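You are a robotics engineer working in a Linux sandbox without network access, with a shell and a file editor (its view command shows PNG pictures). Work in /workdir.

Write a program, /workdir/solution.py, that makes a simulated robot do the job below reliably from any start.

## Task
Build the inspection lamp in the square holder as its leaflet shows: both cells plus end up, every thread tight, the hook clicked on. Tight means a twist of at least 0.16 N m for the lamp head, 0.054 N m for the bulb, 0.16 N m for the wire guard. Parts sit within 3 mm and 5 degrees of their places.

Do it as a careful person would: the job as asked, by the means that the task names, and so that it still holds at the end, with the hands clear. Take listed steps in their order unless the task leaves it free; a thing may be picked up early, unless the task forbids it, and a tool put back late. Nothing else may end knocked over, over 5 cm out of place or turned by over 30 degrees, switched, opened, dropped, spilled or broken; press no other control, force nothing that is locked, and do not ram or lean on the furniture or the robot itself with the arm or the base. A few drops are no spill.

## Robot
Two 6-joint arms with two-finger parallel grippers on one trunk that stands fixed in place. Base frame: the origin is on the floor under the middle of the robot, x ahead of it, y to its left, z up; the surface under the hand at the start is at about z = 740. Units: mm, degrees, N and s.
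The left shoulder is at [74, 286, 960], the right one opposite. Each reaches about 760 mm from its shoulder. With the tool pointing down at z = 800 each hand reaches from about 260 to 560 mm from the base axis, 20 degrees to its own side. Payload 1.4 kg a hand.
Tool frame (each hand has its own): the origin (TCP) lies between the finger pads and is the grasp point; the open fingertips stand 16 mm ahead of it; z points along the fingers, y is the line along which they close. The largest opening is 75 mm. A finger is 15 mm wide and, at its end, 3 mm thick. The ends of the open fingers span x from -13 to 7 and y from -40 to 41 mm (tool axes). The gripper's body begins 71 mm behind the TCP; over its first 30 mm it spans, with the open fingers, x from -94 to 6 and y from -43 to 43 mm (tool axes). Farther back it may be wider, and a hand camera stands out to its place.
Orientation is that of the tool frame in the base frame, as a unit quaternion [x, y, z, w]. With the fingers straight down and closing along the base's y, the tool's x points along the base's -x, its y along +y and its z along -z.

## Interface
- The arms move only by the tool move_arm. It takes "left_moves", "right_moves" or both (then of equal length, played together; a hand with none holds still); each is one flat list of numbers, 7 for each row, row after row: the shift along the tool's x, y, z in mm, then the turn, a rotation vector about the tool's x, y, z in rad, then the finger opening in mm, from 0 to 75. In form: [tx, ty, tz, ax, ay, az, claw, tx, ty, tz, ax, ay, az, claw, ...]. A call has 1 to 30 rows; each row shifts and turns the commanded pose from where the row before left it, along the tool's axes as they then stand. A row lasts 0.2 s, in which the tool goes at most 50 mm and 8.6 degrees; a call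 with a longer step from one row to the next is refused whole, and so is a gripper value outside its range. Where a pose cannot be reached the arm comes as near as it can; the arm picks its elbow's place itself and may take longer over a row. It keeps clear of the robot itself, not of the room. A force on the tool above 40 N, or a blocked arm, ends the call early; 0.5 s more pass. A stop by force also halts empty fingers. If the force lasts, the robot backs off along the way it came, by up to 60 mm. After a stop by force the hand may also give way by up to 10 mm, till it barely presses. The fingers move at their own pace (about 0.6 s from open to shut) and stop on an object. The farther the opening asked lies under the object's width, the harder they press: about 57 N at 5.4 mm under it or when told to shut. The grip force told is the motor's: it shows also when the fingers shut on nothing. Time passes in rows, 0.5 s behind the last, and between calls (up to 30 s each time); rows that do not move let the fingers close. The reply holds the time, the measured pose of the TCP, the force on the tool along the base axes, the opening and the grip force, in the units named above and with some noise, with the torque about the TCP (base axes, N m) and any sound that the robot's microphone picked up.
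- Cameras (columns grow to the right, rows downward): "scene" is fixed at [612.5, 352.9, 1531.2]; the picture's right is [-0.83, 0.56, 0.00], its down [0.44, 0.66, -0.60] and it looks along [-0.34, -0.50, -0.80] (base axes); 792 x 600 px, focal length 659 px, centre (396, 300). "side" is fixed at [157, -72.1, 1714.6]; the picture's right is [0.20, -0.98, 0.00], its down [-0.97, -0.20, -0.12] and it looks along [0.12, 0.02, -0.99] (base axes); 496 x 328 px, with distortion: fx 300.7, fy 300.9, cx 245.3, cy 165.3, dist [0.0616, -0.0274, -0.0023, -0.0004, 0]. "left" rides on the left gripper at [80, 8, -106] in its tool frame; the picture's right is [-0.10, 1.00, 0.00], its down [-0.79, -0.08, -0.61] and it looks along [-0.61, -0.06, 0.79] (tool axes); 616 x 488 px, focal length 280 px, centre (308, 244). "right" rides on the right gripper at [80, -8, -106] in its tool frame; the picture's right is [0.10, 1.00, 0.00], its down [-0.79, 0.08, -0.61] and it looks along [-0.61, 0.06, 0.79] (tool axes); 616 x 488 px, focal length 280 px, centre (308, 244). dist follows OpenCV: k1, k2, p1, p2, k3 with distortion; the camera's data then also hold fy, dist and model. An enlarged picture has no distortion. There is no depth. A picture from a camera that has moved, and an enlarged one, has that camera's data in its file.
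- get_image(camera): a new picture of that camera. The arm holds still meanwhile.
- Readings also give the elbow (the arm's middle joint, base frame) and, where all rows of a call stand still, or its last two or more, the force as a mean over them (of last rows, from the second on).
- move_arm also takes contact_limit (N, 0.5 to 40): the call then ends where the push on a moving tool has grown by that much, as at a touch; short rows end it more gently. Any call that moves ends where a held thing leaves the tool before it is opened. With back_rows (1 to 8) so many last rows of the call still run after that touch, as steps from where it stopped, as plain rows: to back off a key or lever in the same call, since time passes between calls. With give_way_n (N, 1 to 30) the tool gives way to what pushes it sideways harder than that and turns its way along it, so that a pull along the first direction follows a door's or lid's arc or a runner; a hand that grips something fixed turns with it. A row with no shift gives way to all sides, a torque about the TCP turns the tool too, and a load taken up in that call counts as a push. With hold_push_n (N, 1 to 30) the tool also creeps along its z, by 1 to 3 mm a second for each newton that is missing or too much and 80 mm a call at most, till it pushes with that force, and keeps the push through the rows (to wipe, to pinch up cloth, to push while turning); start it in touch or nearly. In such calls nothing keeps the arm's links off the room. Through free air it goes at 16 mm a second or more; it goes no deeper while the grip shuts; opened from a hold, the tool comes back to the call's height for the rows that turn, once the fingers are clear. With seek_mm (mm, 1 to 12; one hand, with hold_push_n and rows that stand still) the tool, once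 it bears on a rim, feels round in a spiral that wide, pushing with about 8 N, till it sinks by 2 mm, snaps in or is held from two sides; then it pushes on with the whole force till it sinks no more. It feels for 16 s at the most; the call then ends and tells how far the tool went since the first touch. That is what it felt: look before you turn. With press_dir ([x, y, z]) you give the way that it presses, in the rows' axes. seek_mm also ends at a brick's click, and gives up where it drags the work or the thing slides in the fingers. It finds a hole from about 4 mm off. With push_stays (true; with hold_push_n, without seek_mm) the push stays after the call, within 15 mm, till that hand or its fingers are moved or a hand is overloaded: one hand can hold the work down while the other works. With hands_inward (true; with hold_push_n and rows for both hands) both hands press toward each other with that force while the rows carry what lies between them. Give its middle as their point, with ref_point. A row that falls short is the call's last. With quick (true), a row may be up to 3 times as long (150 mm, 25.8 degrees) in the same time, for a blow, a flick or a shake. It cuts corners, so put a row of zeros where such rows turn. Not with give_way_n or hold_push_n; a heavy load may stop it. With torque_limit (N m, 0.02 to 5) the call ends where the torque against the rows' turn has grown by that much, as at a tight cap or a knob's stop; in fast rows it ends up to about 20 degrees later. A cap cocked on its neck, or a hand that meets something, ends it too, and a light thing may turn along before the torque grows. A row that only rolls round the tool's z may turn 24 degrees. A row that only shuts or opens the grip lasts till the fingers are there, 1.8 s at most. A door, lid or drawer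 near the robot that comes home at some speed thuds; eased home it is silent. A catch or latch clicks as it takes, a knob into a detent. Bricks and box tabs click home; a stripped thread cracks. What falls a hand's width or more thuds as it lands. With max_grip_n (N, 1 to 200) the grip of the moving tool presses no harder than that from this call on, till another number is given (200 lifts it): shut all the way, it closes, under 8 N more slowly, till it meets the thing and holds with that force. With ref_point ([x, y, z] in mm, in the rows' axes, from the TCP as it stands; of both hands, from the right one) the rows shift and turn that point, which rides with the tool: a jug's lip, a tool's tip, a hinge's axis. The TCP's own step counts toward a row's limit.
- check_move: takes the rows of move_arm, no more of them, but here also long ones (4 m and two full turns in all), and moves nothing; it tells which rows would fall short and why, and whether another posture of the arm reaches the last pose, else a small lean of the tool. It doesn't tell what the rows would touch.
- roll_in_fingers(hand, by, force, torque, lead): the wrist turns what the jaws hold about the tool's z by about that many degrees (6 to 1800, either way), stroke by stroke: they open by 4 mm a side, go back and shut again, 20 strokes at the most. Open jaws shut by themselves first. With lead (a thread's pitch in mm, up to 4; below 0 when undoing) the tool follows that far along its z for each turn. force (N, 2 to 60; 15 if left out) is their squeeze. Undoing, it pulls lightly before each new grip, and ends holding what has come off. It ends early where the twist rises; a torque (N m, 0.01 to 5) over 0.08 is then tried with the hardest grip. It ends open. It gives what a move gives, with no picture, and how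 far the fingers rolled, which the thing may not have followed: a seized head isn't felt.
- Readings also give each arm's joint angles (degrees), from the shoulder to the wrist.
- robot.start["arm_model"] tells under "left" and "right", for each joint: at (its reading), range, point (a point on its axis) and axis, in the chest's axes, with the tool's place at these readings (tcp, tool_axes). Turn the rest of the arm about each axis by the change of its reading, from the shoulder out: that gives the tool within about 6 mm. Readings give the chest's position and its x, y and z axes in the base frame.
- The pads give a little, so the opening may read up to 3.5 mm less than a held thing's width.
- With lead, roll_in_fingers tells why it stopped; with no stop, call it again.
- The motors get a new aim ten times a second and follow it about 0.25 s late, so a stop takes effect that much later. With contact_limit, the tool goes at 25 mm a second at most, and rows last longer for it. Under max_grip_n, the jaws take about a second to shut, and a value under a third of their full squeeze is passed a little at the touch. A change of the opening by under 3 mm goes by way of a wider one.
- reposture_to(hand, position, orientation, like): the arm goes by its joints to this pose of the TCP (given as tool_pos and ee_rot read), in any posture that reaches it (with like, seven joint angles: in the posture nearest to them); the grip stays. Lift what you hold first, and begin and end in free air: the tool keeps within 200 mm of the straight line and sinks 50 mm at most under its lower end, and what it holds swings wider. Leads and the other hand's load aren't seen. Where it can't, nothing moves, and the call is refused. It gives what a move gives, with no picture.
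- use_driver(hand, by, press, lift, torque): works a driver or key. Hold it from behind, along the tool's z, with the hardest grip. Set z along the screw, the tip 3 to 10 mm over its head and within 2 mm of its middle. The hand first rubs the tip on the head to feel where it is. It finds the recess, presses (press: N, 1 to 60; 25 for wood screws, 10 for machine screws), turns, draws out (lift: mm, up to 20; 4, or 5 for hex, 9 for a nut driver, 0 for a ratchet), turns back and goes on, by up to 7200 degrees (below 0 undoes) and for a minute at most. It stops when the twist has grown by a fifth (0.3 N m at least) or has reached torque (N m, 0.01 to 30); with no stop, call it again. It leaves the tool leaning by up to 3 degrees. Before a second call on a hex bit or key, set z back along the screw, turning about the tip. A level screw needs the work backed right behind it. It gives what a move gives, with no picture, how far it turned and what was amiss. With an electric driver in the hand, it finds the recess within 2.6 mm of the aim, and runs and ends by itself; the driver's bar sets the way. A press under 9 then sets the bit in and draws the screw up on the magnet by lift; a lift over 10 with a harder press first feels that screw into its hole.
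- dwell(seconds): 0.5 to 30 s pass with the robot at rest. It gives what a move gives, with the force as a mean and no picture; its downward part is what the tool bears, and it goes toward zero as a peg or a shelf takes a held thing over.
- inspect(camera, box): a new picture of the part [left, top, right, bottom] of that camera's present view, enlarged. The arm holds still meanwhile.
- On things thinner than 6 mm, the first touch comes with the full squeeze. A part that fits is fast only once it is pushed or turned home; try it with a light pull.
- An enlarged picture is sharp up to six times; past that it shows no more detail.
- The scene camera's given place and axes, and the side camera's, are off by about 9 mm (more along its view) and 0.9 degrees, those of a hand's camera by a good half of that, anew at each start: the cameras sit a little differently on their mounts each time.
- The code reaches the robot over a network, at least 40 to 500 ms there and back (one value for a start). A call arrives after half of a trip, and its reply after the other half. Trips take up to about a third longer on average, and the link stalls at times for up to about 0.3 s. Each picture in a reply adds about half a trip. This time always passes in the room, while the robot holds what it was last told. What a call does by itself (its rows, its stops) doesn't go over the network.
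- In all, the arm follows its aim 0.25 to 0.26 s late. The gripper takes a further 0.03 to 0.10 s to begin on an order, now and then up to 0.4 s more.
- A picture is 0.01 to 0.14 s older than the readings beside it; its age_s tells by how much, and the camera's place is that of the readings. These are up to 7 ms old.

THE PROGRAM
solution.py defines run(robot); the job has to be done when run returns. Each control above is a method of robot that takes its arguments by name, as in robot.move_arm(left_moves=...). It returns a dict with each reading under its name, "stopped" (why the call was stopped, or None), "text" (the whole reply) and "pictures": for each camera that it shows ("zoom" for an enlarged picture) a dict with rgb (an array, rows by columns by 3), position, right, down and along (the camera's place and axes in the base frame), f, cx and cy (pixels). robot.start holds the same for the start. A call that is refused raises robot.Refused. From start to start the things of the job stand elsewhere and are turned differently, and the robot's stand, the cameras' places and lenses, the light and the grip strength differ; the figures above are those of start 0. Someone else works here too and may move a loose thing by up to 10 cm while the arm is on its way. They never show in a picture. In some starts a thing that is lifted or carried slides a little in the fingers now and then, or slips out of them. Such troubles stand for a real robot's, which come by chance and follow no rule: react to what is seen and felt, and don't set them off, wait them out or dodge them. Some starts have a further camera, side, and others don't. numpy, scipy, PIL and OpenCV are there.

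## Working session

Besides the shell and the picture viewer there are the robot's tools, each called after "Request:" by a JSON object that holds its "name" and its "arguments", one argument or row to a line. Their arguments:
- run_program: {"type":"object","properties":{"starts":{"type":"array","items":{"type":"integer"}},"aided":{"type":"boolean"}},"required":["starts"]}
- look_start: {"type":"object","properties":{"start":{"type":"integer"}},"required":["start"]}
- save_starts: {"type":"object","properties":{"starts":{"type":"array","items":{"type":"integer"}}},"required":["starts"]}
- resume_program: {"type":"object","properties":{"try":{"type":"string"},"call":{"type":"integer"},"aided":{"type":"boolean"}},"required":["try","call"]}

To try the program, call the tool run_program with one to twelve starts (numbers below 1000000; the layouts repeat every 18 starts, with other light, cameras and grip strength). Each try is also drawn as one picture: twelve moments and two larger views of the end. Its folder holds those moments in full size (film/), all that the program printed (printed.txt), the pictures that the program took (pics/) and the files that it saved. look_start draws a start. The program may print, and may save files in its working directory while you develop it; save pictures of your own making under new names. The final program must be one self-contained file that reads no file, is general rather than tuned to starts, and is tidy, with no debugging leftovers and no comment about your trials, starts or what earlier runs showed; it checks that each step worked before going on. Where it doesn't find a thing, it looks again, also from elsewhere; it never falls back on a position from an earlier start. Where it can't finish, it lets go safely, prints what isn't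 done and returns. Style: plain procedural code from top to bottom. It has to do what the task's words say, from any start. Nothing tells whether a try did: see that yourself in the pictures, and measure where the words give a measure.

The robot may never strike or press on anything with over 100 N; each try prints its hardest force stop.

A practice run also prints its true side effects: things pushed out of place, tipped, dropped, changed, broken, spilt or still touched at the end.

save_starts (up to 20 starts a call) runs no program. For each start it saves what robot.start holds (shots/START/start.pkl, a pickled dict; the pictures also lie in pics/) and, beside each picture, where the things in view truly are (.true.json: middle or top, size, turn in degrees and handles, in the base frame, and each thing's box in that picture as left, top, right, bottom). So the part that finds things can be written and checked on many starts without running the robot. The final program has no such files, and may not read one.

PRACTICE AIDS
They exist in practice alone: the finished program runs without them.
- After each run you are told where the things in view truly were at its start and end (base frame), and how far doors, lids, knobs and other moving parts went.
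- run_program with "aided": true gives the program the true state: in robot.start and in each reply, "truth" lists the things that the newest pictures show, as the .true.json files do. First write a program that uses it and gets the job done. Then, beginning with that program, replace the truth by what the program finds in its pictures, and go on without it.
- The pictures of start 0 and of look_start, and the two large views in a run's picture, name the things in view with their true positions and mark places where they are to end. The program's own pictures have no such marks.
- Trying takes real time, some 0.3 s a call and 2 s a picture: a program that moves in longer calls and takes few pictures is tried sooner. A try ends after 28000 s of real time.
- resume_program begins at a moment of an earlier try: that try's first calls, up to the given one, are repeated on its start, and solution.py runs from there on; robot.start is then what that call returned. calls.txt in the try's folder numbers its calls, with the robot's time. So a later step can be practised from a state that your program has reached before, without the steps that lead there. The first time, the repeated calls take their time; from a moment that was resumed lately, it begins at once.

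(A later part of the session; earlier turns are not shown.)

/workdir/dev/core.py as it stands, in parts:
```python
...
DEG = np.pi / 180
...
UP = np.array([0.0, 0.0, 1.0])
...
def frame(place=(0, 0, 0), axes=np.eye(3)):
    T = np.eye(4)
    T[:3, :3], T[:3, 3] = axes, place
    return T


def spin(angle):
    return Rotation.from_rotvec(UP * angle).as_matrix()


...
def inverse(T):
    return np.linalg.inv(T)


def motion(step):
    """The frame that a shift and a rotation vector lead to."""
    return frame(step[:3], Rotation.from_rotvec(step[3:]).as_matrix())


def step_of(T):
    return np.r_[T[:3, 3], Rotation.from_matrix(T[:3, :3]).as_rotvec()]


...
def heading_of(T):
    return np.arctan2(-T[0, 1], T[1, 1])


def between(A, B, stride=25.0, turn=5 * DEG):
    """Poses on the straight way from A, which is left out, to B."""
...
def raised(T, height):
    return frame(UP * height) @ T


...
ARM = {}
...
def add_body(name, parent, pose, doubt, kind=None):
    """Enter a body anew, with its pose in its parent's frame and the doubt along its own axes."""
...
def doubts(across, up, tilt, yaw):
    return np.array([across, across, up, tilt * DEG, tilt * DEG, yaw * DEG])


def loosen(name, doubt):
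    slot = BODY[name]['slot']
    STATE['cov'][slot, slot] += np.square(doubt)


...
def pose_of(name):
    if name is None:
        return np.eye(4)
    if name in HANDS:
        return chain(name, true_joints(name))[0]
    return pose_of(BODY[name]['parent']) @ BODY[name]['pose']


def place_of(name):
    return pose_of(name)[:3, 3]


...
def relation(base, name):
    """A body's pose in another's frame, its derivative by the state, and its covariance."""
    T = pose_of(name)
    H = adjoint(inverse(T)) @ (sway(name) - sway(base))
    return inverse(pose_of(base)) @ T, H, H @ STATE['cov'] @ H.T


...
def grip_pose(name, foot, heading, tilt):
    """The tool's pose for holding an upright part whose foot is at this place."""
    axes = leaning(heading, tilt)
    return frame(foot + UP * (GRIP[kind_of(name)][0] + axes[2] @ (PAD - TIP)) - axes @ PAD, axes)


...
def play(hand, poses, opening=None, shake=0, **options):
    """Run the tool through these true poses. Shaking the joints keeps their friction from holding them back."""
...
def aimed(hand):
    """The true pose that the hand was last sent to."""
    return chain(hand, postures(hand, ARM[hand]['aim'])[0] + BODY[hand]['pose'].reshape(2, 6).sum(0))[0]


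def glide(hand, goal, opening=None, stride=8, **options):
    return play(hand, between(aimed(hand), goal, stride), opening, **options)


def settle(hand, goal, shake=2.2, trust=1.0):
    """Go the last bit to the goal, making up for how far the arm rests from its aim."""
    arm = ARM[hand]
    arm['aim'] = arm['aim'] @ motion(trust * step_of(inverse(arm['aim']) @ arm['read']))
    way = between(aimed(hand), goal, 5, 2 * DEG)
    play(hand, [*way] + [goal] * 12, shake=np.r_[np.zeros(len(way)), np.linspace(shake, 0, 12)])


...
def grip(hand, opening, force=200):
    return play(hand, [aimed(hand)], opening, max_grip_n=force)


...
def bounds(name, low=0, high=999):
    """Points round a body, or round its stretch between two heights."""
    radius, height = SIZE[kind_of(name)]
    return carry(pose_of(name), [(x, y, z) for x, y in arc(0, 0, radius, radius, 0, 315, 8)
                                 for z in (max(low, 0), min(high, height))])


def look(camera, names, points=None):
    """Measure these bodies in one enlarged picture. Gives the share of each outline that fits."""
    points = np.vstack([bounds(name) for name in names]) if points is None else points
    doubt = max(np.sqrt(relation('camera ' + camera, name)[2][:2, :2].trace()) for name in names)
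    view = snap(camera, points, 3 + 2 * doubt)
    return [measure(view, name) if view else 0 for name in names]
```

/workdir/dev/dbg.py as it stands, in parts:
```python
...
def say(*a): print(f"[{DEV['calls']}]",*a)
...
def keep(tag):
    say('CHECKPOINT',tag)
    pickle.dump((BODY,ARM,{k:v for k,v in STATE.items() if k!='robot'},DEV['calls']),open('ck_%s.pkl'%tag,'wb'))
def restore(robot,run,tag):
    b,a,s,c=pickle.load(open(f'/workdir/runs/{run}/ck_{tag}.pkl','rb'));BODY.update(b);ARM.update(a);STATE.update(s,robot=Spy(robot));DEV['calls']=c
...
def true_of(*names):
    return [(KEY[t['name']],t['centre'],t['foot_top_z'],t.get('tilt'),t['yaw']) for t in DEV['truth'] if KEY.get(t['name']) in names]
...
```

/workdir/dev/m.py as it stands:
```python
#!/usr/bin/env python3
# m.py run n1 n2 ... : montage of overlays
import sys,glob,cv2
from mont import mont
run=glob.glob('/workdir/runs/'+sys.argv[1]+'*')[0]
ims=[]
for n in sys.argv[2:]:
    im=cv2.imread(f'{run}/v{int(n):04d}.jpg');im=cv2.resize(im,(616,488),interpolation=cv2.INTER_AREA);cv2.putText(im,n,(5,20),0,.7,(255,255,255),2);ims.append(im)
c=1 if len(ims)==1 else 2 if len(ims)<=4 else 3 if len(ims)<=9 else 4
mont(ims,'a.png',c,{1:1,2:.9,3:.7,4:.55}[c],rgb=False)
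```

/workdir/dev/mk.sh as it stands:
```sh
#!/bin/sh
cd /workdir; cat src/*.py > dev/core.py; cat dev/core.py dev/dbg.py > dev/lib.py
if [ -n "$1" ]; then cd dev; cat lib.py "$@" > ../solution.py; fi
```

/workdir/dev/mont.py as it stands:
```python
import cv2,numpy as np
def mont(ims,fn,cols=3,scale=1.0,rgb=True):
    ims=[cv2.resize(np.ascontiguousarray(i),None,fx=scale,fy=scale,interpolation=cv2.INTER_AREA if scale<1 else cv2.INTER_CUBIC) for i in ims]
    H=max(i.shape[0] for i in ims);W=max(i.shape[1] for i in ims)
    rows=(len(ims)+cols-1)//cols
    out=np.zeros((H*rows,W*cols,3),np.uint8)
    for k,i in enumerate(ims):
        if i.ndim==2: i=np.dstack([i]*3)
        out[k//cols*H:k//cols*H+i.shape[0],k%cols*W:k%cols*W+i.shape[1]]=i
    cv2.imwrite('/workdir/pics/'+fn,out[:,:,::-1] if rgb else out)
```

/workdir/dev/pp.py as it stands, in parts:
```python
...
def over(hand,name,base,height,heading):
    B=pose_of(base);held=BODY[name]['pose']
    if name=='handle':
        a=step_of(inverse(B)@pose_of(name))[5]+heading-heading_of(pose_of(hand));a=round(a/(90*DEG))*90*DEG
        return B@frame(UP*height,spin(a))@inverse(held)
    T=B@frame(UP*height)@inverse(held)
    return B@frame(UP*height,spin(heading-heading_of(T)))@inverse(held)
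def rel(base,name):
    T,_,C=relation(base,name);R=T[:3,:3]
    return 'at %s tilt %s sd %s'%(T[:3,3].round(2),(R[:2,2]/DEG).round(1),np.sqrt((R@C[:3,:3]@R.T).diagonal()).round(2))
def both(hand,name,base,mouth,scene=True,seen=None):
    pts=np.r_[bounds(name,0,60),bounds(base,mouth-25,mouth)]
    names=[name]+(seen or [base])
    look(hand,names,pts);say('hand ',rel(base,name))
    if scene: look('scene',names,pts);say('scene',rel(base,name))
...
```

Request:
{"name": "run_program", "arguments": {
  "starts": [10],
  "aided": true
}}

```text
start 10: the program ran to its end; ended at 269 s after 137 calls; force stops 0; side effects: il head is still touched; picture: runs/013_start10/film.png
truly, at the start (base frame, mm): lamp handle middle [372.0, 10.0, 794.0], turned 3.0 degrees; dry cell middle [521.0, 170.0, 765.0], turned -137.0 degrees; dry cell middle [357.0, 134.0, 765.0], turned 157.0 degrees; reflector middle [294.0, -150.0, 748.0], turned -80.0 degrees; lamp globe middle [510.0, 62.0, 774.0], turned 15.0 degrees; lamp head middle [607.0, 127.0, 758.0], turned 136.0 degrees; bulb middle [456.0, -112.0, 765.0], turned -26.0 degrees; wire guard middle [532.0, -189.0, 783.0], turned -6.0 degrees; swivel hook middle [394.0, 61.0, 767.0], turned 3.0 degrees; red scrap tray middle [365.0, 350.0, 752.0], turned -87.0 degrees; black thumb nut middle [465.0, 469.0, 876.0], turned -90.0 degrees; stripped gear middle [515.0, 365.0, 754.0], turned -90.0 degrees; yellow banana plug middle [541.0, -379.0, 747.0], turned 90.0 degrees; yellow patch lead middle [395.0, -457.0, 743.0]; gearbox cover middle [465.0, 530.0, 858.0], turned -90.0 degrees
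truly, at the end (base frame, mm): lamp handle middle [466.0, -10.0, 799.0], turned 0.0 degrees; dry cell middle [466.0, -9.0, 778.0], turned -161.0 degrees; reflector middle [294.0, -150.0, 748.0], turned -80.0 degrees; lamp globe middle [510.0, 62.0, 774.0], turned 15.0 degrees; lamp head middle [468.0, -10.0, 872.0], turned 146.0 degrees; bulb middle [456.0, -112.0, 765.0], turned -26.0 degrees; wire guard middle [532.0, -189.0, 783.0], turned -6.0 degrees; swivel hook middle [394.0, 61.0, 767.0], turned 3.0 degrees; yellow patch lead middle [395.0, -457.0, 743.0]; lamp leaflet middle [775.0, 56.0, 873.0], turned -89.0 degrees; yellow banana plug middle [541.0, -379.0, 747.0], turned 90.0 degrees; yellow banana plug middle [541.0, -535.0, 747.0], turned 90.0 degrees; blue banana plug middle [541.0, -582.0, 747.0], turned 90.0 degrees; red scrap tray middle [365.0, 350.0, 752.0], turned -87.0 degrees; stripped gear middle [515.0, 365.0, 754.0], turned -90.0 degrees
```

```bash
cd /workdir; grep -v "  see" runs/013_start10/log.txt | cut -c1-200
```

```text
left 0.9537503866912175
right 0.9599918926575657
[('handle', np.float64(0.87)), ('cell 1', np.float64(0.75)), ('cell 2', np.float64(0.74)), ('reflector', np.float64(0.71)), ('globe', np.float64(0.57)), ('head', np.float64(0.8)), ('bulb', np.float64(
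[15] CHECKPOINT survey
[15] handle right [25.   34.89 35.61]
[20] grip miss [ 1.87  0.44 -0.93]
[21] grip miss [-0.07 -0.4  -0.07]
[22] gripped 36.5 22.2
[26] hand  at [-3.11  1.09 50.84] tilt [-0.6 -0.5] sd [0.28 0.21 0.4 ]
[27] scene at [-3.22  1.11 50.8 ] tilt [-0.3 -0.1] sd [0.07 0.09 0.17]
[29] hand  at [ 4.36  1.32 31.32] tilt [0.  0.1] sd [0.13 0.1  0.23]
[30] scene at [ 4.34  1.31 31.29] tilt [0.1 0.1] sd [0.05 0.06 0.12]
[30] settled at [ 4.34  1.31 31.29] tilt [0.1 0.1] sd [0.05 0.06 0.12]
[31] settled at [-1.41 -0.85 34.5 ] tilt [ 0.3 -0.1] sd [1.17 1.08 1.25]
[32] settled at [ 0.03  0.24 34.  ] tilt [-0.1 -0.1] sd [1.32 1.24 1.28]
[33] down to 28 at [ 1.6   0.58 32.2 ] tilt [-0.5 -0.2] sd [1.44 [0.3, -0.5, -0.1]
[34] down to 22 at [ 2.44  1.4  26.43] tilt [-0.6 -0.4] sd [1.53 [0.0, -1.0, -0.7]
[35] down to 16 at [ 0.45 -0.04 21.05] tilt [-0.3 -0.1] sd [1.57 [0.2, 0.2, -0.8]
[36] down to 10 at [-0.07  0.45 12.89] tilt [-0.1 -0.1] sd [1.61 [-0.3, -1.3, -0.2]
[37] down to 5 at [0.18 0.41 8.61] tilt [-0.2 -0.1] sd [1.63 1. [0.2, 0.1, -0.2]
[38] down to 2 at [0.47 0.31 6.12] tilt [-0.2 -0.1] sd [1.65 1. [-0.5, 0.0, 1.3]
[39] down to -1 at [0.47 0.21 6.12] tilt [-0.2 -0.1] sd [1.65 1. [0.9, 0.5, 3.5]
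[40] hand  at [0.53 0.39 6.31] tilt [-0.2 -0.2] sd [0.12 0.09 0.19]
[41] scene at [0.49 0.37 6.36] tilt [-0.2 -0.2] sd [0.05 0.06 0.1 ]
[43] at [0.15 0.12 4.81] tilt [ 0.1 -0. ] sd [0.43 0.42 0.27] [('handle', [465.0, -10.0, 799.0], [745.0, 854.0], 0, 0.0)]
[44] CHECKPOINT handle
[44] cell 1 left [ 25.   -15.65 -37.4 ]
[50] grip miss [ 1.73 -1.48 -1.92]
[51] grip miss [-0.83  0.04 -0.94]
[52] gripped 25.1 16.9
[56] hand  at [  1.69   1.12 124.32] tilt [ 0.  -0.4] sd [0.17 0.15 0.26]
[57] scene at [  1.9    0.92 124.12] tilt [-0.2 -0.2] sd [0.03 0.05 0.07]
[59] hand  at [ -0.91   1.41 109.99] tilt [ 0.  -0.2] sd [0.12 0.11 0.18]
[60] scene at [ -0.79   1.31 109.85] tilt [-0.  -0.2] sd [0.02 0.03 0.04]
[60] settled at [ -0.79   1.31 109.85] tilt [-0.  -0.2] sd [0.02 0.03 0.04]
[61] settled at [  1.47  -0.86 115.44] tilt [-0.2  0.4] sd [1.05 0.97 1.  ]
[62] settled at [ -0.15   0.84 110.46] tilt [-0.1 -0.1] sd [1.25 1.21 1.15]
[63] settled at [  0.5   -0.52 115.36] tilt [0.1 0.2] sd [1.35 1.35 1.28]
[64] settled at [  0.81  -0.18 114.29] tilt [-0.1  0.3] sd [1.38 1.39 1.34]
[65] settled at [ -1.41   0.72 111.64] tilt [ 0.1 -0.2] sd [1.41 1.44 1.34]
[66] down to 110 at [ -0.18  -0.44 111.45] tilt [-0.1  0. ] sd [1 [0.7, -1.6, -0.3]
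[67] down to 107 at [  0.32  -0.74 109.39] tilt [-0.1  0. ] sd [1 [-0.1, -0.9, 0.8]
[68] down to 104 at [  0.06  -0.47 105.81] tilt [-0.1 -0.1] sd [1 [-0.4, -0.2, -0.7]
[69] down to 100 at [  0.25  -0.15 101.34] tilt [-0.  -0.1] sd [1 [2.1, -2.0, 0.1]
[70] down to 95 at [ 0.15 -0.8  97.56] tilt [-0.1  0. ] sd [1.48 [1.1, -0.4, 0.7]
[71] down to 85 at [ 0.48 -0.57 87.37] tilt [-0.3 -0. ] sd [1.51 [0.2, -0.5, -0.3]
[72] down to 77 at [ 1.14 -0.58 80.27] tilt [-0.2  0.1] sd [1.53 [0.3, 0.2, -0.7]
[73] hand  at [-0.02 -0.39 79.12] tilt [ 0.  -0.4] sd [0.12 0.1  0.14]
[74] scene at [-0.21 -0.24 79.42] tilt [-0.1 -0.3] sd [0.05 0.05 0.04]
[76] [('handle', [465.0, -10.0, 799.0], [745.0, 854.0], 0, 0.0), ('cell', [466.0, -9.0, 778.0], [753.0, 803.0], 0, -161.0), ('cell', [357.0, 134.0, 765.0], [740.0, 790.0], 0, 157.0)]
[77] CHECKPOINT 1
[77] cell 2 left [ 25.   -29.1  -37.35]
[82] grip miss [ 1.86  0.   -0.98]
[83] grip miss [ 1.31 -0.52  0.32]
[84] grip miss [-1.33  1.28 -1.36]
[85] gripped 25.2 17.3
[89] hand  at [  1.2    0.08 130.04] tilt [0.1 0.1] sd [0.16 0.15 0.24]
[90] scene at [  1.23   0.14 130.3 ] tilt [-0.5  0.4] sd [0.03 0.05 0.07]
[92] hand  at [ -0.85  -2.3  111.93] tilt [ 0.  -0.1] sd [0.14 0.12 0.19]
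[93] scene at [ -0.73  -2.36 111.86] tilt [-0.1 -0. ] sd [0.02 0.03 0.05]
[93] settled at [ -0.73  -2.36 111.86] tilt [-0.1 -0. ] sd [0.02 0.03 0.05]
[94] settled at [ -0.01   1.22 112.9 ] tilt [ 0.1 -0.2] sd [0.86 0.85 0.64]
[95] settled at [  0.09   0.81 111.66] tilt [ 0. -0.] sd [1.11 1.09 0.94]
[96] settled at [  0.63  -0.22 112.77] tilt [-0.   0.2] sd [1.16 1.15 1.03]
[97] settled at [  0.6    0.34 112.27] tilt [ 0.  -0.1] sd [1.22 1.22 1.13]
[98] settled at [  0.33  -0.27 114.67] tilt [-0.1  0. ] sd [1.26 1.27 1.21]
[99] down to 110 at [  0.53  -0.57 112.  ] tilt [-0.1  0.2] sd [1 [0.8, -1.3, -0.3]
[100] down to 107 at [  0.53  -0.44 110.21] tilt [-0.1  0.2] sd [1 [-0.1, 0.8, -0.8]
[101] down to 104 at [  0.87  -0.84 107.6 ] tilt [-0.3  0.2] sd [1 [0.2, -0.3, 0.3]
[102] down to 100 at [  0.56  -0.39 103.22] tilt [-0.3  0.2] sd [1 [1.0, -0.9, 0.4]
[103] down to 95 at [ 0.64 -0.04 99.31] tilt [-0.3  0.2] sd [1.43 [0.6, -0.3, 0.4]
[104] down to 85 at [ 0.12 -1.   90.07] tilt [-0.3  0.2] sd [1.47 [0.0, 1.2, 0.9]
[105] down to 77 at [ 0.75 -0.74 81.72] tilt [-0.1  0.1] sd [1.49 [1.6, -1.3, 0.7]
[106] hand  at [ 0.57 -0.74 81.36] tilt [ 0.1 -0.1] sd [0.12 0.11 0.14]
[107] scene at [ 0.38 -0.58 81.68] tilt [-0.1  0. ] sd [0.05 0.05 0.04]
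[109] [('handle', [465.0, -10.0, 799.0], [745.0, 854.0], 0, 0.0), ('cell', [466.0, -9.0, 778.0], [753.0, 803.0], 0, -161.0), ('cell', [466.0, -10.0, 828.0], [803.0, 853.0], 0, 149.0)]
[110] CHECKPOINT 2
[110] head left [ 25.   -17.48  -7.36]
[115] grip miss [ 0.63  3.38 -2.55]
[116] grip miss [-1.34 -0.04 -3.15]
[117] grip miss [ 0.71 -0.34  0.77]
[118] gripped 51.2 21.8
[122] hand  at [ -1.19   1.18 130.67] tilt [-0.9 -0.3] sd [0.24 0.06 0.25]
[123] scene at [ -0.99   1.13 130.44] tilt [-0.9 -0.4] sd [0.04 0.03 0.08]
[125] hand  at [  1.74  -0.32 109.31] tilt [ 0.1 -0. ] sd [0.36 0.08 0.42]
[126] scene at [  1.83  -0.29 109.28] tilt [ 0.1 -0. ] sd [0.04 0.05 0.09]
[126] settled at [  1.83  -0.29 109.28] tilt [ 0.1 -0. ] sd [0.04 0.05 0.09]
[127] settled at [ -0.74   0.65 112.01] tilt [ 0.2 -0.3] sd [0.76 0.77 0.9 ]
[128] settled at [  0.78  -0.15 112.63] tilt [-0.2  0.3] sd [1.04 1.04 1.15]
[129] settled at [ -1.37   0.26 115.14] tilt [ 0.1 -0.1] sd [1.16 1.19 1.22]
[130] settled at [ -0.09  -0.42 110.13] tilt [ 0.1 -0.1] sd [1.2  1.24 1.3 ]
[130] CHECKPOINT headhover
[131] down to 110 at [  0.25  -0.56 110.03] tilt [ 0. -0.] sd [1.2 [-1.0, 1.7, -0.7]
[132] down to 107 at [  1.35  -1.52 109.41] tilt [-0.2  0.1] sd [1 [-0.3, 1.0, 0.3]
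[133] down to 104 at [  1.31  -2.08 109.32] tilt [-0.3  0.2] sd [1 [0.6, -1.5, 1.0]
[134] down to 101 at [  1.66  -1.75 109.14] tilt [-0.4  0.4] sd [1 [0.2, 0.2, 2.9]
[135] down to 98 at [  2.23  -1.42 109.34] tilt [-0.5  0.5] sd [1 [3.4, -3.4, 4.7]
[136] hand  at [  2.19  -0.64 108.24] tilt [0.1 0.2] sd [0.49 0.11 0.56]
[137] scene at [  1.97  -0.61 108.47] tilt [-0.2  0.3] sd [0.11 0.06 0.15]
[137] [('cell', [466.0, -9.0, 778.0], [753.0, 803.0], 0, -161.0), ('cell', [466.0, -10.0, 828.0], [803.0, 853.0], 0, 149.0), ('head', [468.0, -10.0, 872.0], [854.0, 890.0], 0, 146.0)]
[137] CHECKPOINT headon
```

```bash
cd /workdir/dev; python3 m.py 013 59 60 125 126 136 137; grep "  see" ../runs/013_start10/log.txt | sed -n '4,60p' | cut -c1-90
```

```text
[26]    see right handle 0.78 moved [-0.4 -0.3  0.6  0.2 -0.4 -0.1]
[26]    see right holder 0.76 moved [ 0.8 -1.3  0.5  0.1 -0.1  0. ]
[27]    see scene handle 0.76 moved [ 0.1  0.1  0.1 -0.3  0.4 -0.1]
[27]    see scene holder 0.77 moved [ 0.1  0.2 -0.1  0.1  0.1  0.1]
[29]    see right handle 0.72 moved [-0.  -0.   0.2 -0.   0.   0. ]
[29]    see right holder 0.76 moved [-0.5  0.5  0.5 -0.  -0.1  0.2]
[30]    see scene handle 0.75 moved [ 0.  -0.  -0.  -0.   0.1  0.1]
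[30]    see scene holder 0.77 moved [0.  0.  0.  0.  0.1 0. ]
[40]    see right handle 0.66 moved [-0.  -0.   0.1  0.  -0.  -0. ]
[40]    see right holder 0.70 moved [-0.1 -0.2 -0.1 -0.1 -0.   0. ]
[41]    see scene handle 0.63 moved [-0.  -0.   0.1  0.   0.   0. ]
[41]    see scene holder 0.79 moved [-0.  0. -0.  0.  0.  0.]
[43]    see right handle 0.77 moved [ 1.3  1.   1.1  0.2 -0.1 -1. ]
[47]    see left cell 1 0.85 moved [-1.4 -0.8 -1.9 -0.1 -0.1  0.2]
[49]    see left cell 1 0.79 moved [-0.4 -1.8 -2.3 -0.2 -0.2  0.1]
[54]    see left cell 1 0.78 moved [-0.4  0.1  0.1  0.1  0.3  0. ]
[56]    see left cell 1 0.67 moved [-0.   0.4 -2.6  0.2 -0.1  0. ]
[56]    see left handle 0.79 moved [ 1.2 -1.8  2.8 -0.5 -0.4  0.2]
[57]    see scene cell 1 0.65 moved [-0.4  0.1  0.   0.2  0.2  0. ]
[57]    see scene handle 0.84 moved [-0.3  0.4  0.2  0.1  0.1  0.3]
[59]    see left cell 1 0.71 moved [-0.  0. -0. -0. -0. -0.]
[59]    see left handle 0.79 moved [ 1.1 -0.8  0.6 -0.1 -0.2  0. ]
[60]    see scene cell 1 0.64 moved [-0.1  0.1 -0.2  0.1  0.1 -0. ]
[60]    see scene handle 0.84 moved [ 0.  -0.   0.1  0.   0.   0. ]
[73]    see left cell 1 0.65 moved [ 0. -0.  0. -0. -0.  0.]
[73]    see left handle 0.81 moved [ 1.5 -0.9  1.2 -0.5 -0.2  0.1]
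[74]    see scene cell 1 0.40 moved [ 0.3  0.1  0.1 -0.1  0.1 -0.1]
[74]    see scene handle 0.78 moved [ 0.2 -0.1  0.   0.1  0.1  0.1]
[76]    see left handle 0.79 moved [ 0.1 -0.3  0.2 -0.1 -0.   0.2]
[79]    see left cell 2 0.84 moved [-2.1  1.6  2.5 -0.2  0.  -0.4]
[81]    see left cell 2 0.76 moved [ 0.2  1.4 -0.9 -0.1 -0.2 -0.3]
[87]    see left cell 2 0.74 moved [ 0.3 -0.3 -0.3  0.3 -0.4  0. ]
[89]    see left cell 2 0.62 moved [ 0.2  0.2 -0.1  0.2 -0.4 -0. ]
[89]    see left handle 0.84 moved [ 1.  -0.3  1.3 -0.1 -0.2  0. ]
[90]    see scene cell 2 0.67 moved [ 0.  -0.1  0.2 -0.   0.6 -0. ]
[90]    see scene handle 0.82 moved [-0.  -0.   0.1  0.   0.   0. ]
[92]    see left cell 2 0.66 moved [ 0.1 -0.1  0.  -0.1 -0.1  0. ]
[92]    see left handle 0.83 moved [ 0.9  0.7 -0.2 -0.  -0.   0.2]
[93]    see scene cell 2 0.61 moved [-0.1 -0.  -0.2 -0.   0.1  0. ]
[93]    see scene handle 0.82 moved [-0.  -0.   0.1  0.   0.  -0. ]
[106]    see left cell 2 0.64 moved [-0. -0. -0. -0. -0. -0.]
[106]    see left handle 0.83 moved [ 0.3 -0.2  0.4 -0.1 -0.1  0. ]
[107]    see scene cell 2 0.39 moved [ 0.2 -0.   0.1 -0.1 -0.  -0. ]
[107]    see scene handle 0.79 moved [-0.  -0.1  0.   0.1  0.2  0. ]
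[109]    see left handle 0.73 moved [-0.4 -0.3 -0.2 -0.   0.   0.2]
[112]    see left head 0.80 moved [ 4.7 -1.9 -3.1 -0.  -0.2  0.2]
[114]    see left head 0.79 moved [ 3.1 -0.5 -1.7 -0.1 -0.4  0.1]
[120]    see left head 0.84 moved [ 1.6  0.6 -0.9  0.  -0.1  0. ]
[122]    see left head 0.80 moved [-0.1 -0.1 -0.  -0.   0.   0. ]
[122]    see left handle 0.74 moved [ 1.1 -0.7  1.2 -0.4 -0.1  0.1]
[123]    see scene head 0.46 moved [-0.2 -0.1 -0.2 -0.  -0.   0. ]
[123]    see scene handle 0.83 moved [-0. -0.  0.  0.  0.  0.]
[125]    see left head 0.79 moved [ 0.  0.  0.  0. -0. -0.]
[125]    see left handle 0.72 moved [-0.2 -1.   0.8 -0.2  0.  -0. ]
[126]    see scene head 0.48 moved [-0.1 -0.1 -0.   0.   0.   0. ]
[126]    see scene handle 0.76 moved [ 0. -0.  0.  0. -0. -0.]
[136]    see left head 0.79 moved [ 0.  0.  0.  0. -0. -0.]
```

View /workdir/pics/a.png

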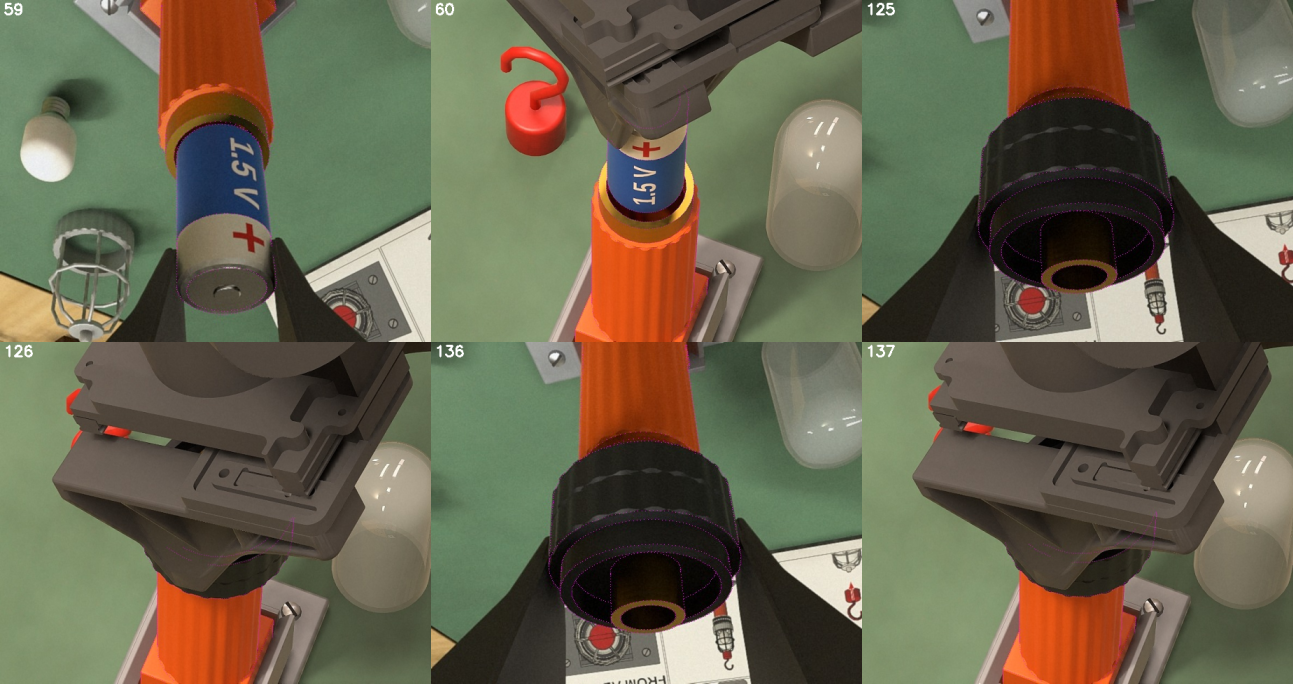

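```bash
cd /workdir/dev; cat >> pp.py <<'EOF'
def jiggle(hand,name,base,z,heading,n=20,amp=1.8):
    way=between(aimed(hand),over(hand,name,base,z,heading),abs(aimed(hand)[2,3]-over(hand,name,base,z,heading)[2,3])/n+.01)
    r=play(hand,way,shake=amp*np.minimum(1,np.linspace(4,0,len(way))));say('jiggle to',z,rel(base,name)[:48],r[hand+'_contact_force'])
def twist(hand,centre,angle,drop=0,step=6,**k):
    A=aimed(hand);n=int(np.ceil(abs(angle)/step));P=frame(centre)
    r=play(hand,[P@frame(-UP*drop*(i+1)/n,spin(angle*DEG*(i+1)/n))@inverse(P)@A for i in range(n)],**k)
    say('twist',angle,'F',r[hand+'_contact_force'],'M',r[hand+'_torque'],'lag',(step_of(inverse(ARM[hand]['read'])@ARM[hand]['aim'])[3:]@ARM[hand]['read'][:3,:3].T/DEG),(ARM[hand]['aim']-ARM[hand]['read'])[:3,3],'w',ARM[hand]['opening'])
EOF
cat > q3.py <<'EOF'
def run(robot):
    restore(robot,'013_start10','headhover');hand='left';heading=heading_of(pose_of(hand))
    both(hand,'head','handle',108.6,False)
    settle(hand,over(hand,'head','handle',112,heading),trust=.5);both(hand,'head','handle',108.6,False)
    ARM[hand]['aim']=ARM[hand]['aim']@motion(.5*step_of(inverse(ARM[hand]['aim'])@ARM[hand]['read']))
    jiggle(hand,'head','handle',102,heading)
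    loosen('handle',doubts(.3,.1,1,0));both(hand,'head','handle',108.6);say(true_of('head','handle'))
    jiggle(hand,'head','handle',98,heading)
    loosen('handle',doubts(.3,.1,1,0));both(hand,'head','handle',108.6,False);say(true_of('head','handle'))
    keep('on')
    for k in range(3):
        twist(hand,place_of('handle'),-20)
        loosen('handle',doubts(.3,.1,1,1));loosen('head',doubts(.3,.3,1,0));both(hand,'head','handle',108.6,False);say(true_of('head','handle'))
    keep('turned')
EOF
./mk.sh pp.py q3.py
```

```text
(no output)
```

Request:
{"name": "resume_program", "arguments": {
  "try": "013_start10",
  "call": 130,
  "aided": true
}}

```text
start 10: the program ran to its end; ended at 282 s after 14 calls; force stops 0; side effects: il head is still touched; picture: runs/014_start10/film.png
truly, at the start (base frame, mm): lamp handle middle [372.0, 10.0, 794.0], turned 3.0 degrees; dry cell middle [521.0, 170.0, 765.0], turned -137.0 degrees; dry cell middle [357.0, 134.0, 765.0], turned 157.0 degrees; reflector middle [294.0, -150.0, 748.0], turned -80.0 degrees; lamp globe middle [510.0, 62.0, 774.0], turned 15.0 degrees; lamp head middle [607.0, 127.0, 758.0], turned 136.0 degrees; bulb middle [456.0, -112.0, 765.0], turned -26.0 degrees; wire guard middle [532.0, -189.0, 783.0], turned -6.0 degrees; swivel hook middle [394.0, 61.0, 767.0], turned 3.0 degrees; red scrap tray middle [365.0, 350.0, 752.0], turned -87.0 degrees; black thumb nut middle [465.0, 469.0, 876.0], turned -90.0 degrees; stripped gear middle [515.0, 365.0, 754.0], turned -90.0 degrees; yellow banana plug middle [541.0, -379.0, 747.0], turned 90.0 degrees; yellow patch lead middle [395.0, -457.0, 743.0]; gearbox cover middle [465.0, 530.0, 858.0], turned -90.0 degrees
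truly, at the end (base frame, mm): lamp handle middle [465.0, -10.0, 800.0], turned -1.0 degrees; dry cell middle [466.0, -10.0, 778.0], turned -162.0 degrees; dry cell middle [466.0, -10.0, 828.0], turned 149.0 degrees; reflector middle [294.0, -150.0, 748.0], turned -80.0 degrees; lamp globe middle [510.0, 62.0, 774.0], turned 15.0 degrees; lamp head middle [465.0, -10.0, 869.0], turned 86.0 degrees; bulb middle [456.0, -112.0, 765.0], turned -26.0 degrees; wire guard middle [532.0, -189.0, 783.0], turned -6.0 degrees; swivel hook middle [394.0, 61.0, 767.0], turned 3.0 degrees; yellow patch lead middle [395.0, -457.0, 743.0]; lamp leaflet middle [775.0, 56.0, 873.0], turned -89.0 degrees; yellow banana plug middle [541.0, -379.0, 747.0], turned 90.0 degrees; yellow banana plug middle [541.0, -535.0, 747.0], turned 90.0 degrees; blue banana plug middle [541.0, -582.0, 747.0], turned 90.0 degrees; red scrap tray middle [365.0, 350.0, 752.0], turned -87.0 degrees; stripped gear middle [515.0, 365.0, 754.0], turned -90.0 degrees
```

```bash
cd /workdir; grep -v "  see" runs/014*/log.txt | cut -c1-200
```

```text
[131] hand  at [  0.75   0.62 109.54] tilt [ 0.  -0.2] sd [0.4  0.09 0.45]
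[133] hand  at [  0.72  -0.7  112.19] tilt [-0.2  0.1] sd [0.35 0.07 0.41]
[134] jiggle to 102 at [  0.21  -0.15 105.72] tilt [0. 0.] sd [0.91  [-1.6, 0.5, 0.3]
[135] hand  at [  0.44  -0.16 105.6 ] tilt [0.1 0. ] sd [0.66 0.18 0.58]
[136] scene at [  0.06  -0.09 105.98] tilt [0.  0.1] sd [0.13 0.14 0.2 ]
[136] [('handle', [465.0, -10.0, 800.0], [745.0, 854.0], 0, 0.0), ('head', [465.0, -10.0, 869.0], [851.0, 887.0], 0, 145.0)]
[137] jiggle to 98 at [  0.3   -0.82 105.56] tilt [-0.1  0.3] sd [0 [-3.6, 2.3, -0.2]
[138] hand  at [  0.45  -0.15 105.38] tilt [-0.1  0.1] sd [0.64 0.18 0.44]
[138] [('handle', [465.0, -10.0, 800.0], [745.0, 854.0], 0, 0.0), ('head', [465.0, -10.0, 869.0], [851.0, 887.0], 0, 145.0)]
[138] CHECKPOINT on
[139] twist -20 F [0.9, -1.6, 3.5] M [-0.02, 0.17, 0.08] lag [ 0.02  0.46 -0.06] [-0.41  0.76 -7.82] w 51.1
[140] hand  at [  0.51  -0.28 106.33] tilt [ 0.2 -0.1] sd [0.49 0.27 0.6 ]
[140] [('handle', [465.0, -10.0, 800.0], [745.0, 854.0], 0, 0.0), ('head', [465.0, -11.0, 869.0], [851.0, 887.0], 0, 126.0)]
[141] twist -20 F [1.8, -1.3, 1.0] M [0.0, 0.02, 0.08] lag [ 0.24  0.39 -0.35] [-0.45  0.88 -7.66] w 51.1
[142] hand  at [  0.44  -0.59 105.94] tilt [ 0.4 -0.6] sd [0.34 0.44 0.59]
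[142] [('handle', [465.0, -10.0, 800.0], [745.0, 854.0], 0, 0.0), ('head', [465.0, -10.0, 869.0], [851.0, 887.0], 0, 106.0)]
[143] twist -20 F [-1.0, 0.6, -0.2] M [-0.05, 0.04, 0.03] lag [ 0.47  0.44 -0.4 ] [ 0.33  0.9  -7.35] w 51.1
[144] hand  at [  0.61  -1.1  105.5 ] tilt [ 0.5 -1. ] sd [0.2  0.54 0.63]
[144] [('handle', [465.0, -10.0, 800.0], [745.0, 854.0], 0, -1.0), ('head', [465.0, -10.0, 869.0], [851.0, 887.0], 0, 86.0)]
[144] CHECKPOINT turned
```

```bash
cd /workdir/dev; cat > q4.py <<'EOF'
def run(robot):
    restore(robot,'013_start10','headhover');hand='left';heading=heading_of(pose_of(hand));tilt=25*DEG
    both(hand,'head','handle',108.6,False)
    settle(hand,over(hand,'head','handle',112,heading),trust=.5);both(hand,'head','handle',108.6,False)
    ARM[hand]['aim']=ARM[hand]['aim']@motion(.5*step_of(inverse(ARM[hand]['aim'])@ARM[hand]['read']))
    jiggle(hand,'head','handle',100,heading)
    both(hand,'head','handle',108.6,False);say(true_of('head','handle'))
    twist(hand,place_of('handle'),-70,.5)
    z=relation('handle','head')[0][2,3]
    for k in range(14):
        grip(hand,66)
        if k==0: add_body('head','handle',frame(UP*z),doubts(.3,1,.5,0))
        loosen('head',doubts(.1,.7,.2,0));loosen('handle',doubts(.3,0,.1,1))
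        ARM[hand]['aim']=raised(ARM[hand]['read'],0)
        twist(hand,place_of('handle'),70,step=8)
        look(hand,['head','handle'],np.r_[bounds('head'),bounds('handle',80)]);say('STROKE',k,rel('handle','head'),true_of('head','handle'))
        ARM[hand]['aim']=ARM[hand]['read']
        glide(hand,grip_pose('head',place_of('head'),heading,tilt))
        r=grip(hand,0,6);say('gripped',ARM[hand]['opening'],r[hand+'_gripper_force'])
        glide(hand,raised(aimed(hand),-3))
        twist(hand,place_of('handle'),-70,.5)
    keep('turned')
EOF
./mk.sh pp.py q4.py
```

```text
(no output)
```

Request:
{"name": "resume_program", "arguments": {
  "try": "013_start10",
  "call": 130,
  "aided": true
}}

```text
start 10: the program ran to its end; ended at 422 s after 104 calls; force stops 0; side effects: il head is still touched; picture: runs/015_start10/film.png
truly, at the start (base frame, mm): lamp handle middle [372.0, 10.0, 794.0], turned 3.0 degrees; dry cell middle [521.0, 170.0, 765.0], turned -137.0 degrees; dry cell middle [357.0, 134.0, 765.0], turned 157.0 degrees; reflector middle [294.0, -150.0, 748.0], turned -80.0 degrees; lamp globe middle [510.0, 62.0, 774.0], turned 15.0 degrees; lamp head middle [607.0, 127.0, 758.0], turned 136.0 degrees; bulb middle [456.0, -112.0, 765.0], turned -26.0 degrees; wire guard middle [532.0, -189.0, 783.0], turned -6.0 degrees; swivel hook middle [394.0, 61.0, 767.0], turned 3.0 degrees; red scrap tray middle [365.0, 350.0, 752.0], turned -87.0 degrees; black thumb nut middle [465.0, 469.0, 876.0], turned -90.0 degrees; stripped gear middle [515.0, 365.0, 754.0], turned -90.0 degrees; yellow banana plug middle [541.0, -379.0, 747.0], turned 90.0 degrees; yellow patch lead middle [395.0, -457.0, 743.0]; gearbox cover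 middle [465.0, 530.0, 858.0], turned -90.0 degrees
truly, at the end (base frame, mm): lamp handle middle [465.0, -10.0, 800.0], turned -1.0 degrees; reflector middle [294.0, -150.0, 748.0], turned -80.0 degrees; lamp globe middle [510.0, 62.0, 774.0], turned 15.0 degrees; lamp head middle [465.0, -10.0, 863.0], turned -175.0 degrees; bulb middle [456.0, -112.0, 765.0], turned -26.0 degrees; wire guard middle [532.0, -189.0, 783.0], turned -6.0 degrees; yellow patch lead middle [395.0, -457.0, 743.0]; lamp leaflet middle [775.0, 56.0, 873.0], turned -89.0 degrees; yellow banana plug middle [541.0, -379.0, 747.0], turned 90.0 degrees; yellow banana plug middle [541.0, -535.0, 747.0], turned 90.0 degrees; blue banana plug middle [541.0, -582.0, 747.0], turned 90.0 degrees; red scrap tray middle [365.0, 350.0, 752.0], turned -87.0 degrees; stripped gear middle [515.0, 365.0, 754.0], turned -90.0 degrees
```

```bash
cd /workdir; grep -v -e "  see" -e "twist 70" runs/015*/log.txt | cut -c1-200
```

```text
[131] hand  at [  0.79   0.62 109.45] tilt [ 0.  -0.2] sd [0.4  0.09 0.45]
[133] hand  at [  0.95  -0.56 113.12] tilt [-0.3  0.1] sd [0.32 0.07 0.37]
[134] jiggle to 100 at [ -0.21   0.64 105.32] tilt [-0.1 -0. ] sd [1 [0.9, -0.3, 2.4]
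[135] hand  at [ -0.06   0.   105.41] tilt [-0.2  0.1] sd [0.37 0.11 0.55]
[135] [('handle', [465.0, -9.0, 799.0], [745.0, 854.0], 0, 0.0), ('head', [465.0, -10.0, 869.0], [851.0, 887.0], 0, 145.0)]
[136] twist -70 F [-3.3, 1.7, -0.2] M [0.06, 0.02, 0.09] lag [ 0.51  0.93 -0.81] [-0.8   0.41 -4.7 ] w 51.1
[139] STROKE 0 at [ -0.1   -0.02 105.48] tilt [-0.2  0.2] sd [0.26 0.12 0.47] [('handle', [465.0, -10.0, 799.0], [745.0, 854.0], 0, -1.0), ('head', [465.0, -10.0, 869.0], [851.0, 887.0], 0, 76.0)]
[141] gripped 51.5 7.9
[143] twist -70 F [-6.5, 3.2, 0.2] M [-0.02, -0.12, 0.09] lag [-0.97  0.47 -0.93] [-2.27 -1.89  2.34] w 51.5
[146] STROKE 1 at [ -0.05  -0.08 105.09] tilt [-0.2  0.1] sd [0.26 0.12 0.5 ] [('handle', [465.0, -10.0, 799.0], [745.0, 854.0], 0, -1.0), ('head', [465.0, -10.0, 868.0], [850.0, 886.0], 0, 7.0)]
[148] gripped 51.2 3.9
[150] twist -70 F [1.9, -0.9, -0.2] M [0.0, -0.01, 0.06] lag [-0.26  0.44 -0.86] [-2.02  0.41 -2.25] w 51.2
[153] STROKE 2 at [ -0.03  -0.09 104.55] tilt [-0.3  0.2] sd [0.27 0.11 0.52] [('handle', [465.0, -10.0, 799.0], [745.0, 854.0], 0, -1.0), ('head', [465.0, -10.0, 868.0], [850.0, 886.0], 0, -63.0)]
[155] gripped 51.5 7.1
[157] twist -70 F [-4.6, 3.2, -0.2] M [-0.02, -0.09, 0.07] lag [-0.85  0.57 -0.92] [-0.75 -0.33  0.38] w 51.4
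[160] STROKE 3 at [  0.04   0.05 104.51] tilt [-0.1  0.3] sd [0.27 0.11 0.54] [('handle', [465.0, -10.0, 799.0], [745.0, 854.0], 0, -2.0), ('head', [465.0, -10.0, 867.0], [849.0, 885.0], 0, -132.0)]
[162] gripped 51.5 6.3
[164] twist -70 F [-2.0, 1.4, 0.5] M [0.01, -0.05, 0.06] lag [-1.12  0.92 -0.61] [0.09 0.07 2.45] w 51.6
[167] STROKE 4 at [  0.1    0.15 104.43] tilt [-0.   0.5] sd [0.27 0.11 0.55] [('handle', [465.0, -10.0, 799.0], [745.0, 854.0], 0, -1.0), ('head', [465.0, -10.0, 867.0], [849.0, 885.0], 0, 159.0)]
[169] gripped 50.9 9.7
[171] twist -70 F [-3.2, 0.9, 0.2] M [0.01, -0.12, 0.05] lag [-0.74  0.21 -0.85] [-1.61 -0.7   0.91] w 50.9
[174] STROKE 5 at [  0.12   0.15 103.91] tilt [-0.   0.4] sd [0.27 0.11 0.57] [('handle', [465.0, -10.0, 799.0], [745.0, 854.0], 0, -1.0), ('head', [465.0, -10.0, 867.0], [849.0, 885.0], 0, 90.0)]
[176] gripped 51.4 10.3
[178] twist -70 F [-3.3, 2.0, 1.2] M [0.0, -0.08, 0.09] lag [-0.61  0.67 -0.82] [-0.63 -0.69  1.06] w 51.4
[181] STROKE 6 at [  0.16   0.2  103.78] tilt [0.  0.4] sd [0.27 0.11 0.56] [('handle', [465.0, -10.0, 799.0], [745.0, 854.0], 0, -1.0), ('head', [465.0, -10.0, 866.0], [848.0, 884.0], 0, 21.0)]
[183] gripped 51.7 7.8
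[185] twist -70 F [-2.0, 2.7, 0.0] M [-0.03, -0.04, 0.08] lag [-0.39  0.83 -0.99] [-1.37 -0.31 -0.89] w 51.7
[188] STROKE 7 at [  0.17   0.04 103.37] tilt [-0.2  0.1] sd [0.28 0.11 0.79] [('handle', [465.0, -10.0, 799.0], [745.0, 854.0], 0, -1.0), ('head', [465.0, -10.0, 866.0], [848.0, 884.0], 0, -49.0)]
[190] gripped 51.4 9.3
[192] twist -70 F [-5.4, 3.7, 0.0] M [-0.01, -0.09, 0.1] lag [-0.88  0.38 -0.64] [-0.33  0.    0.53] w 51.4
[195] STROKE 8 at [  0.17  -0.02 103.37] tilt [-0.4  0.1] sd [0.28 0.11 0.97] [('handle', [465.0, -10.0, 799.0], [745.0, 854.0], 0, -1.0), ('head', [465.0, -10.0, 866.0], [848.0, 884.0], 0, -118.0)]
[197] gripped 51.5 7.4
[199] twist -70 F [-1.8, 0.8, 0.1] M [0.0, -0.1, 0.04] lag [-0.67  0.42 -0.7 ] [-0.69 -0.65  1.28] w 51.5
[202] STROKE 9 at [  0.18  -0.06 102.95] tilt [-0.4  0.1] sd [0.28 0.11 0.65] [('handle', [465.0, -10.0, 799.0], [745.0, 854.0], 0, -1.0), ('head', [465.0, -10.0, 865.0], [847.0, 883.0], 0, 173.0)]
[204] gripped 51.8 6.4
[206] twist -70 F [-3.3, 2.5, -0.1] M [-0.04, -0.01, 0.05] lag [-0.44  0.88 -0.87] [-1.53  0.99 -1.5 ] w 51.8
[209] STROKE 10 at [  0.18  -0.08 102.53] tilt [-0.5  0.2] sd [0.28 0.11 0.65] [('handle', [465.0, -10.0, 799.0], [745.0, 854.0], 0, -1.0), ('head', [465.0, -10.0, 865.0], [847.0, 883.0], 0, 104.0)]
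[211] gripped 51.4 9.2
[213] twist -70 F [-4.3, 3.3, 0.8] M [0.02, -0.07, 0.06] lag [-0.37  0.72 -0.46] [-1.84 -0.48 -0.97] w 51.4
[216] STROKE 11 at [  0.19  -0.09 102.45] tilt [-0.6  0.1] sd [0.28 0.11 0.67] [('handle', [465.0, -10.0, 799.0], [745.0, 854.0], 0, -1.0), ('head', [465.0, -10.0, 864.0], [846.0, 882.0], 0, 34.0)]
[218] gripped 51.4 7.2
[220] twist -70 F [-5.9, 3.6, -0.2] M [-0.02, -0.08, 0.07] lag [-0.39  0.38 -1.07] [-1.94 -0.85 -1.35] w 51.4
[223] STROKE 12 at [  0.21  -0.1  102.27] tilt [-0.6  0.1] sd [0.29 0.11 0.89] [('handle', [465.0, -10.0, 799.0], [745.0, 854.0], 0, -1.0), ('head', [465.0, -10.0, 864.0], [846.0, 882.0], 0, -36.0)]
[225] gripped 51.7 7.6
[227] twist -70 F [-0.7, -0.5, 0.8] M [0.07, -0.11, 0.14] lag [-0.45  0.68 -0.79] [-2.46 -2.02 -0.73] w 51.7
[230] STROKE 13 at [  0.23  -0.11 102.21] tilt [-0.7  0.1] sd [0.29 0.11 0.72] [('handle', [465.0, -10.0, 799.0], [745.0, 854.0], 0, -1.0), ('head', [465.0, -10.0, 864.0], [846.0, 882.0], 0, -105.0)]
[232] gripped 51.4 9.2
[234] twist -70 F [-6.2, 2.3, -0.1] M [-0.03, -0.07, 0.05] lag [-0.58  0.51 -0.57] [-2.59 -1.36 -0.56] w 51.4
[234] CHECKPOINT turned
```

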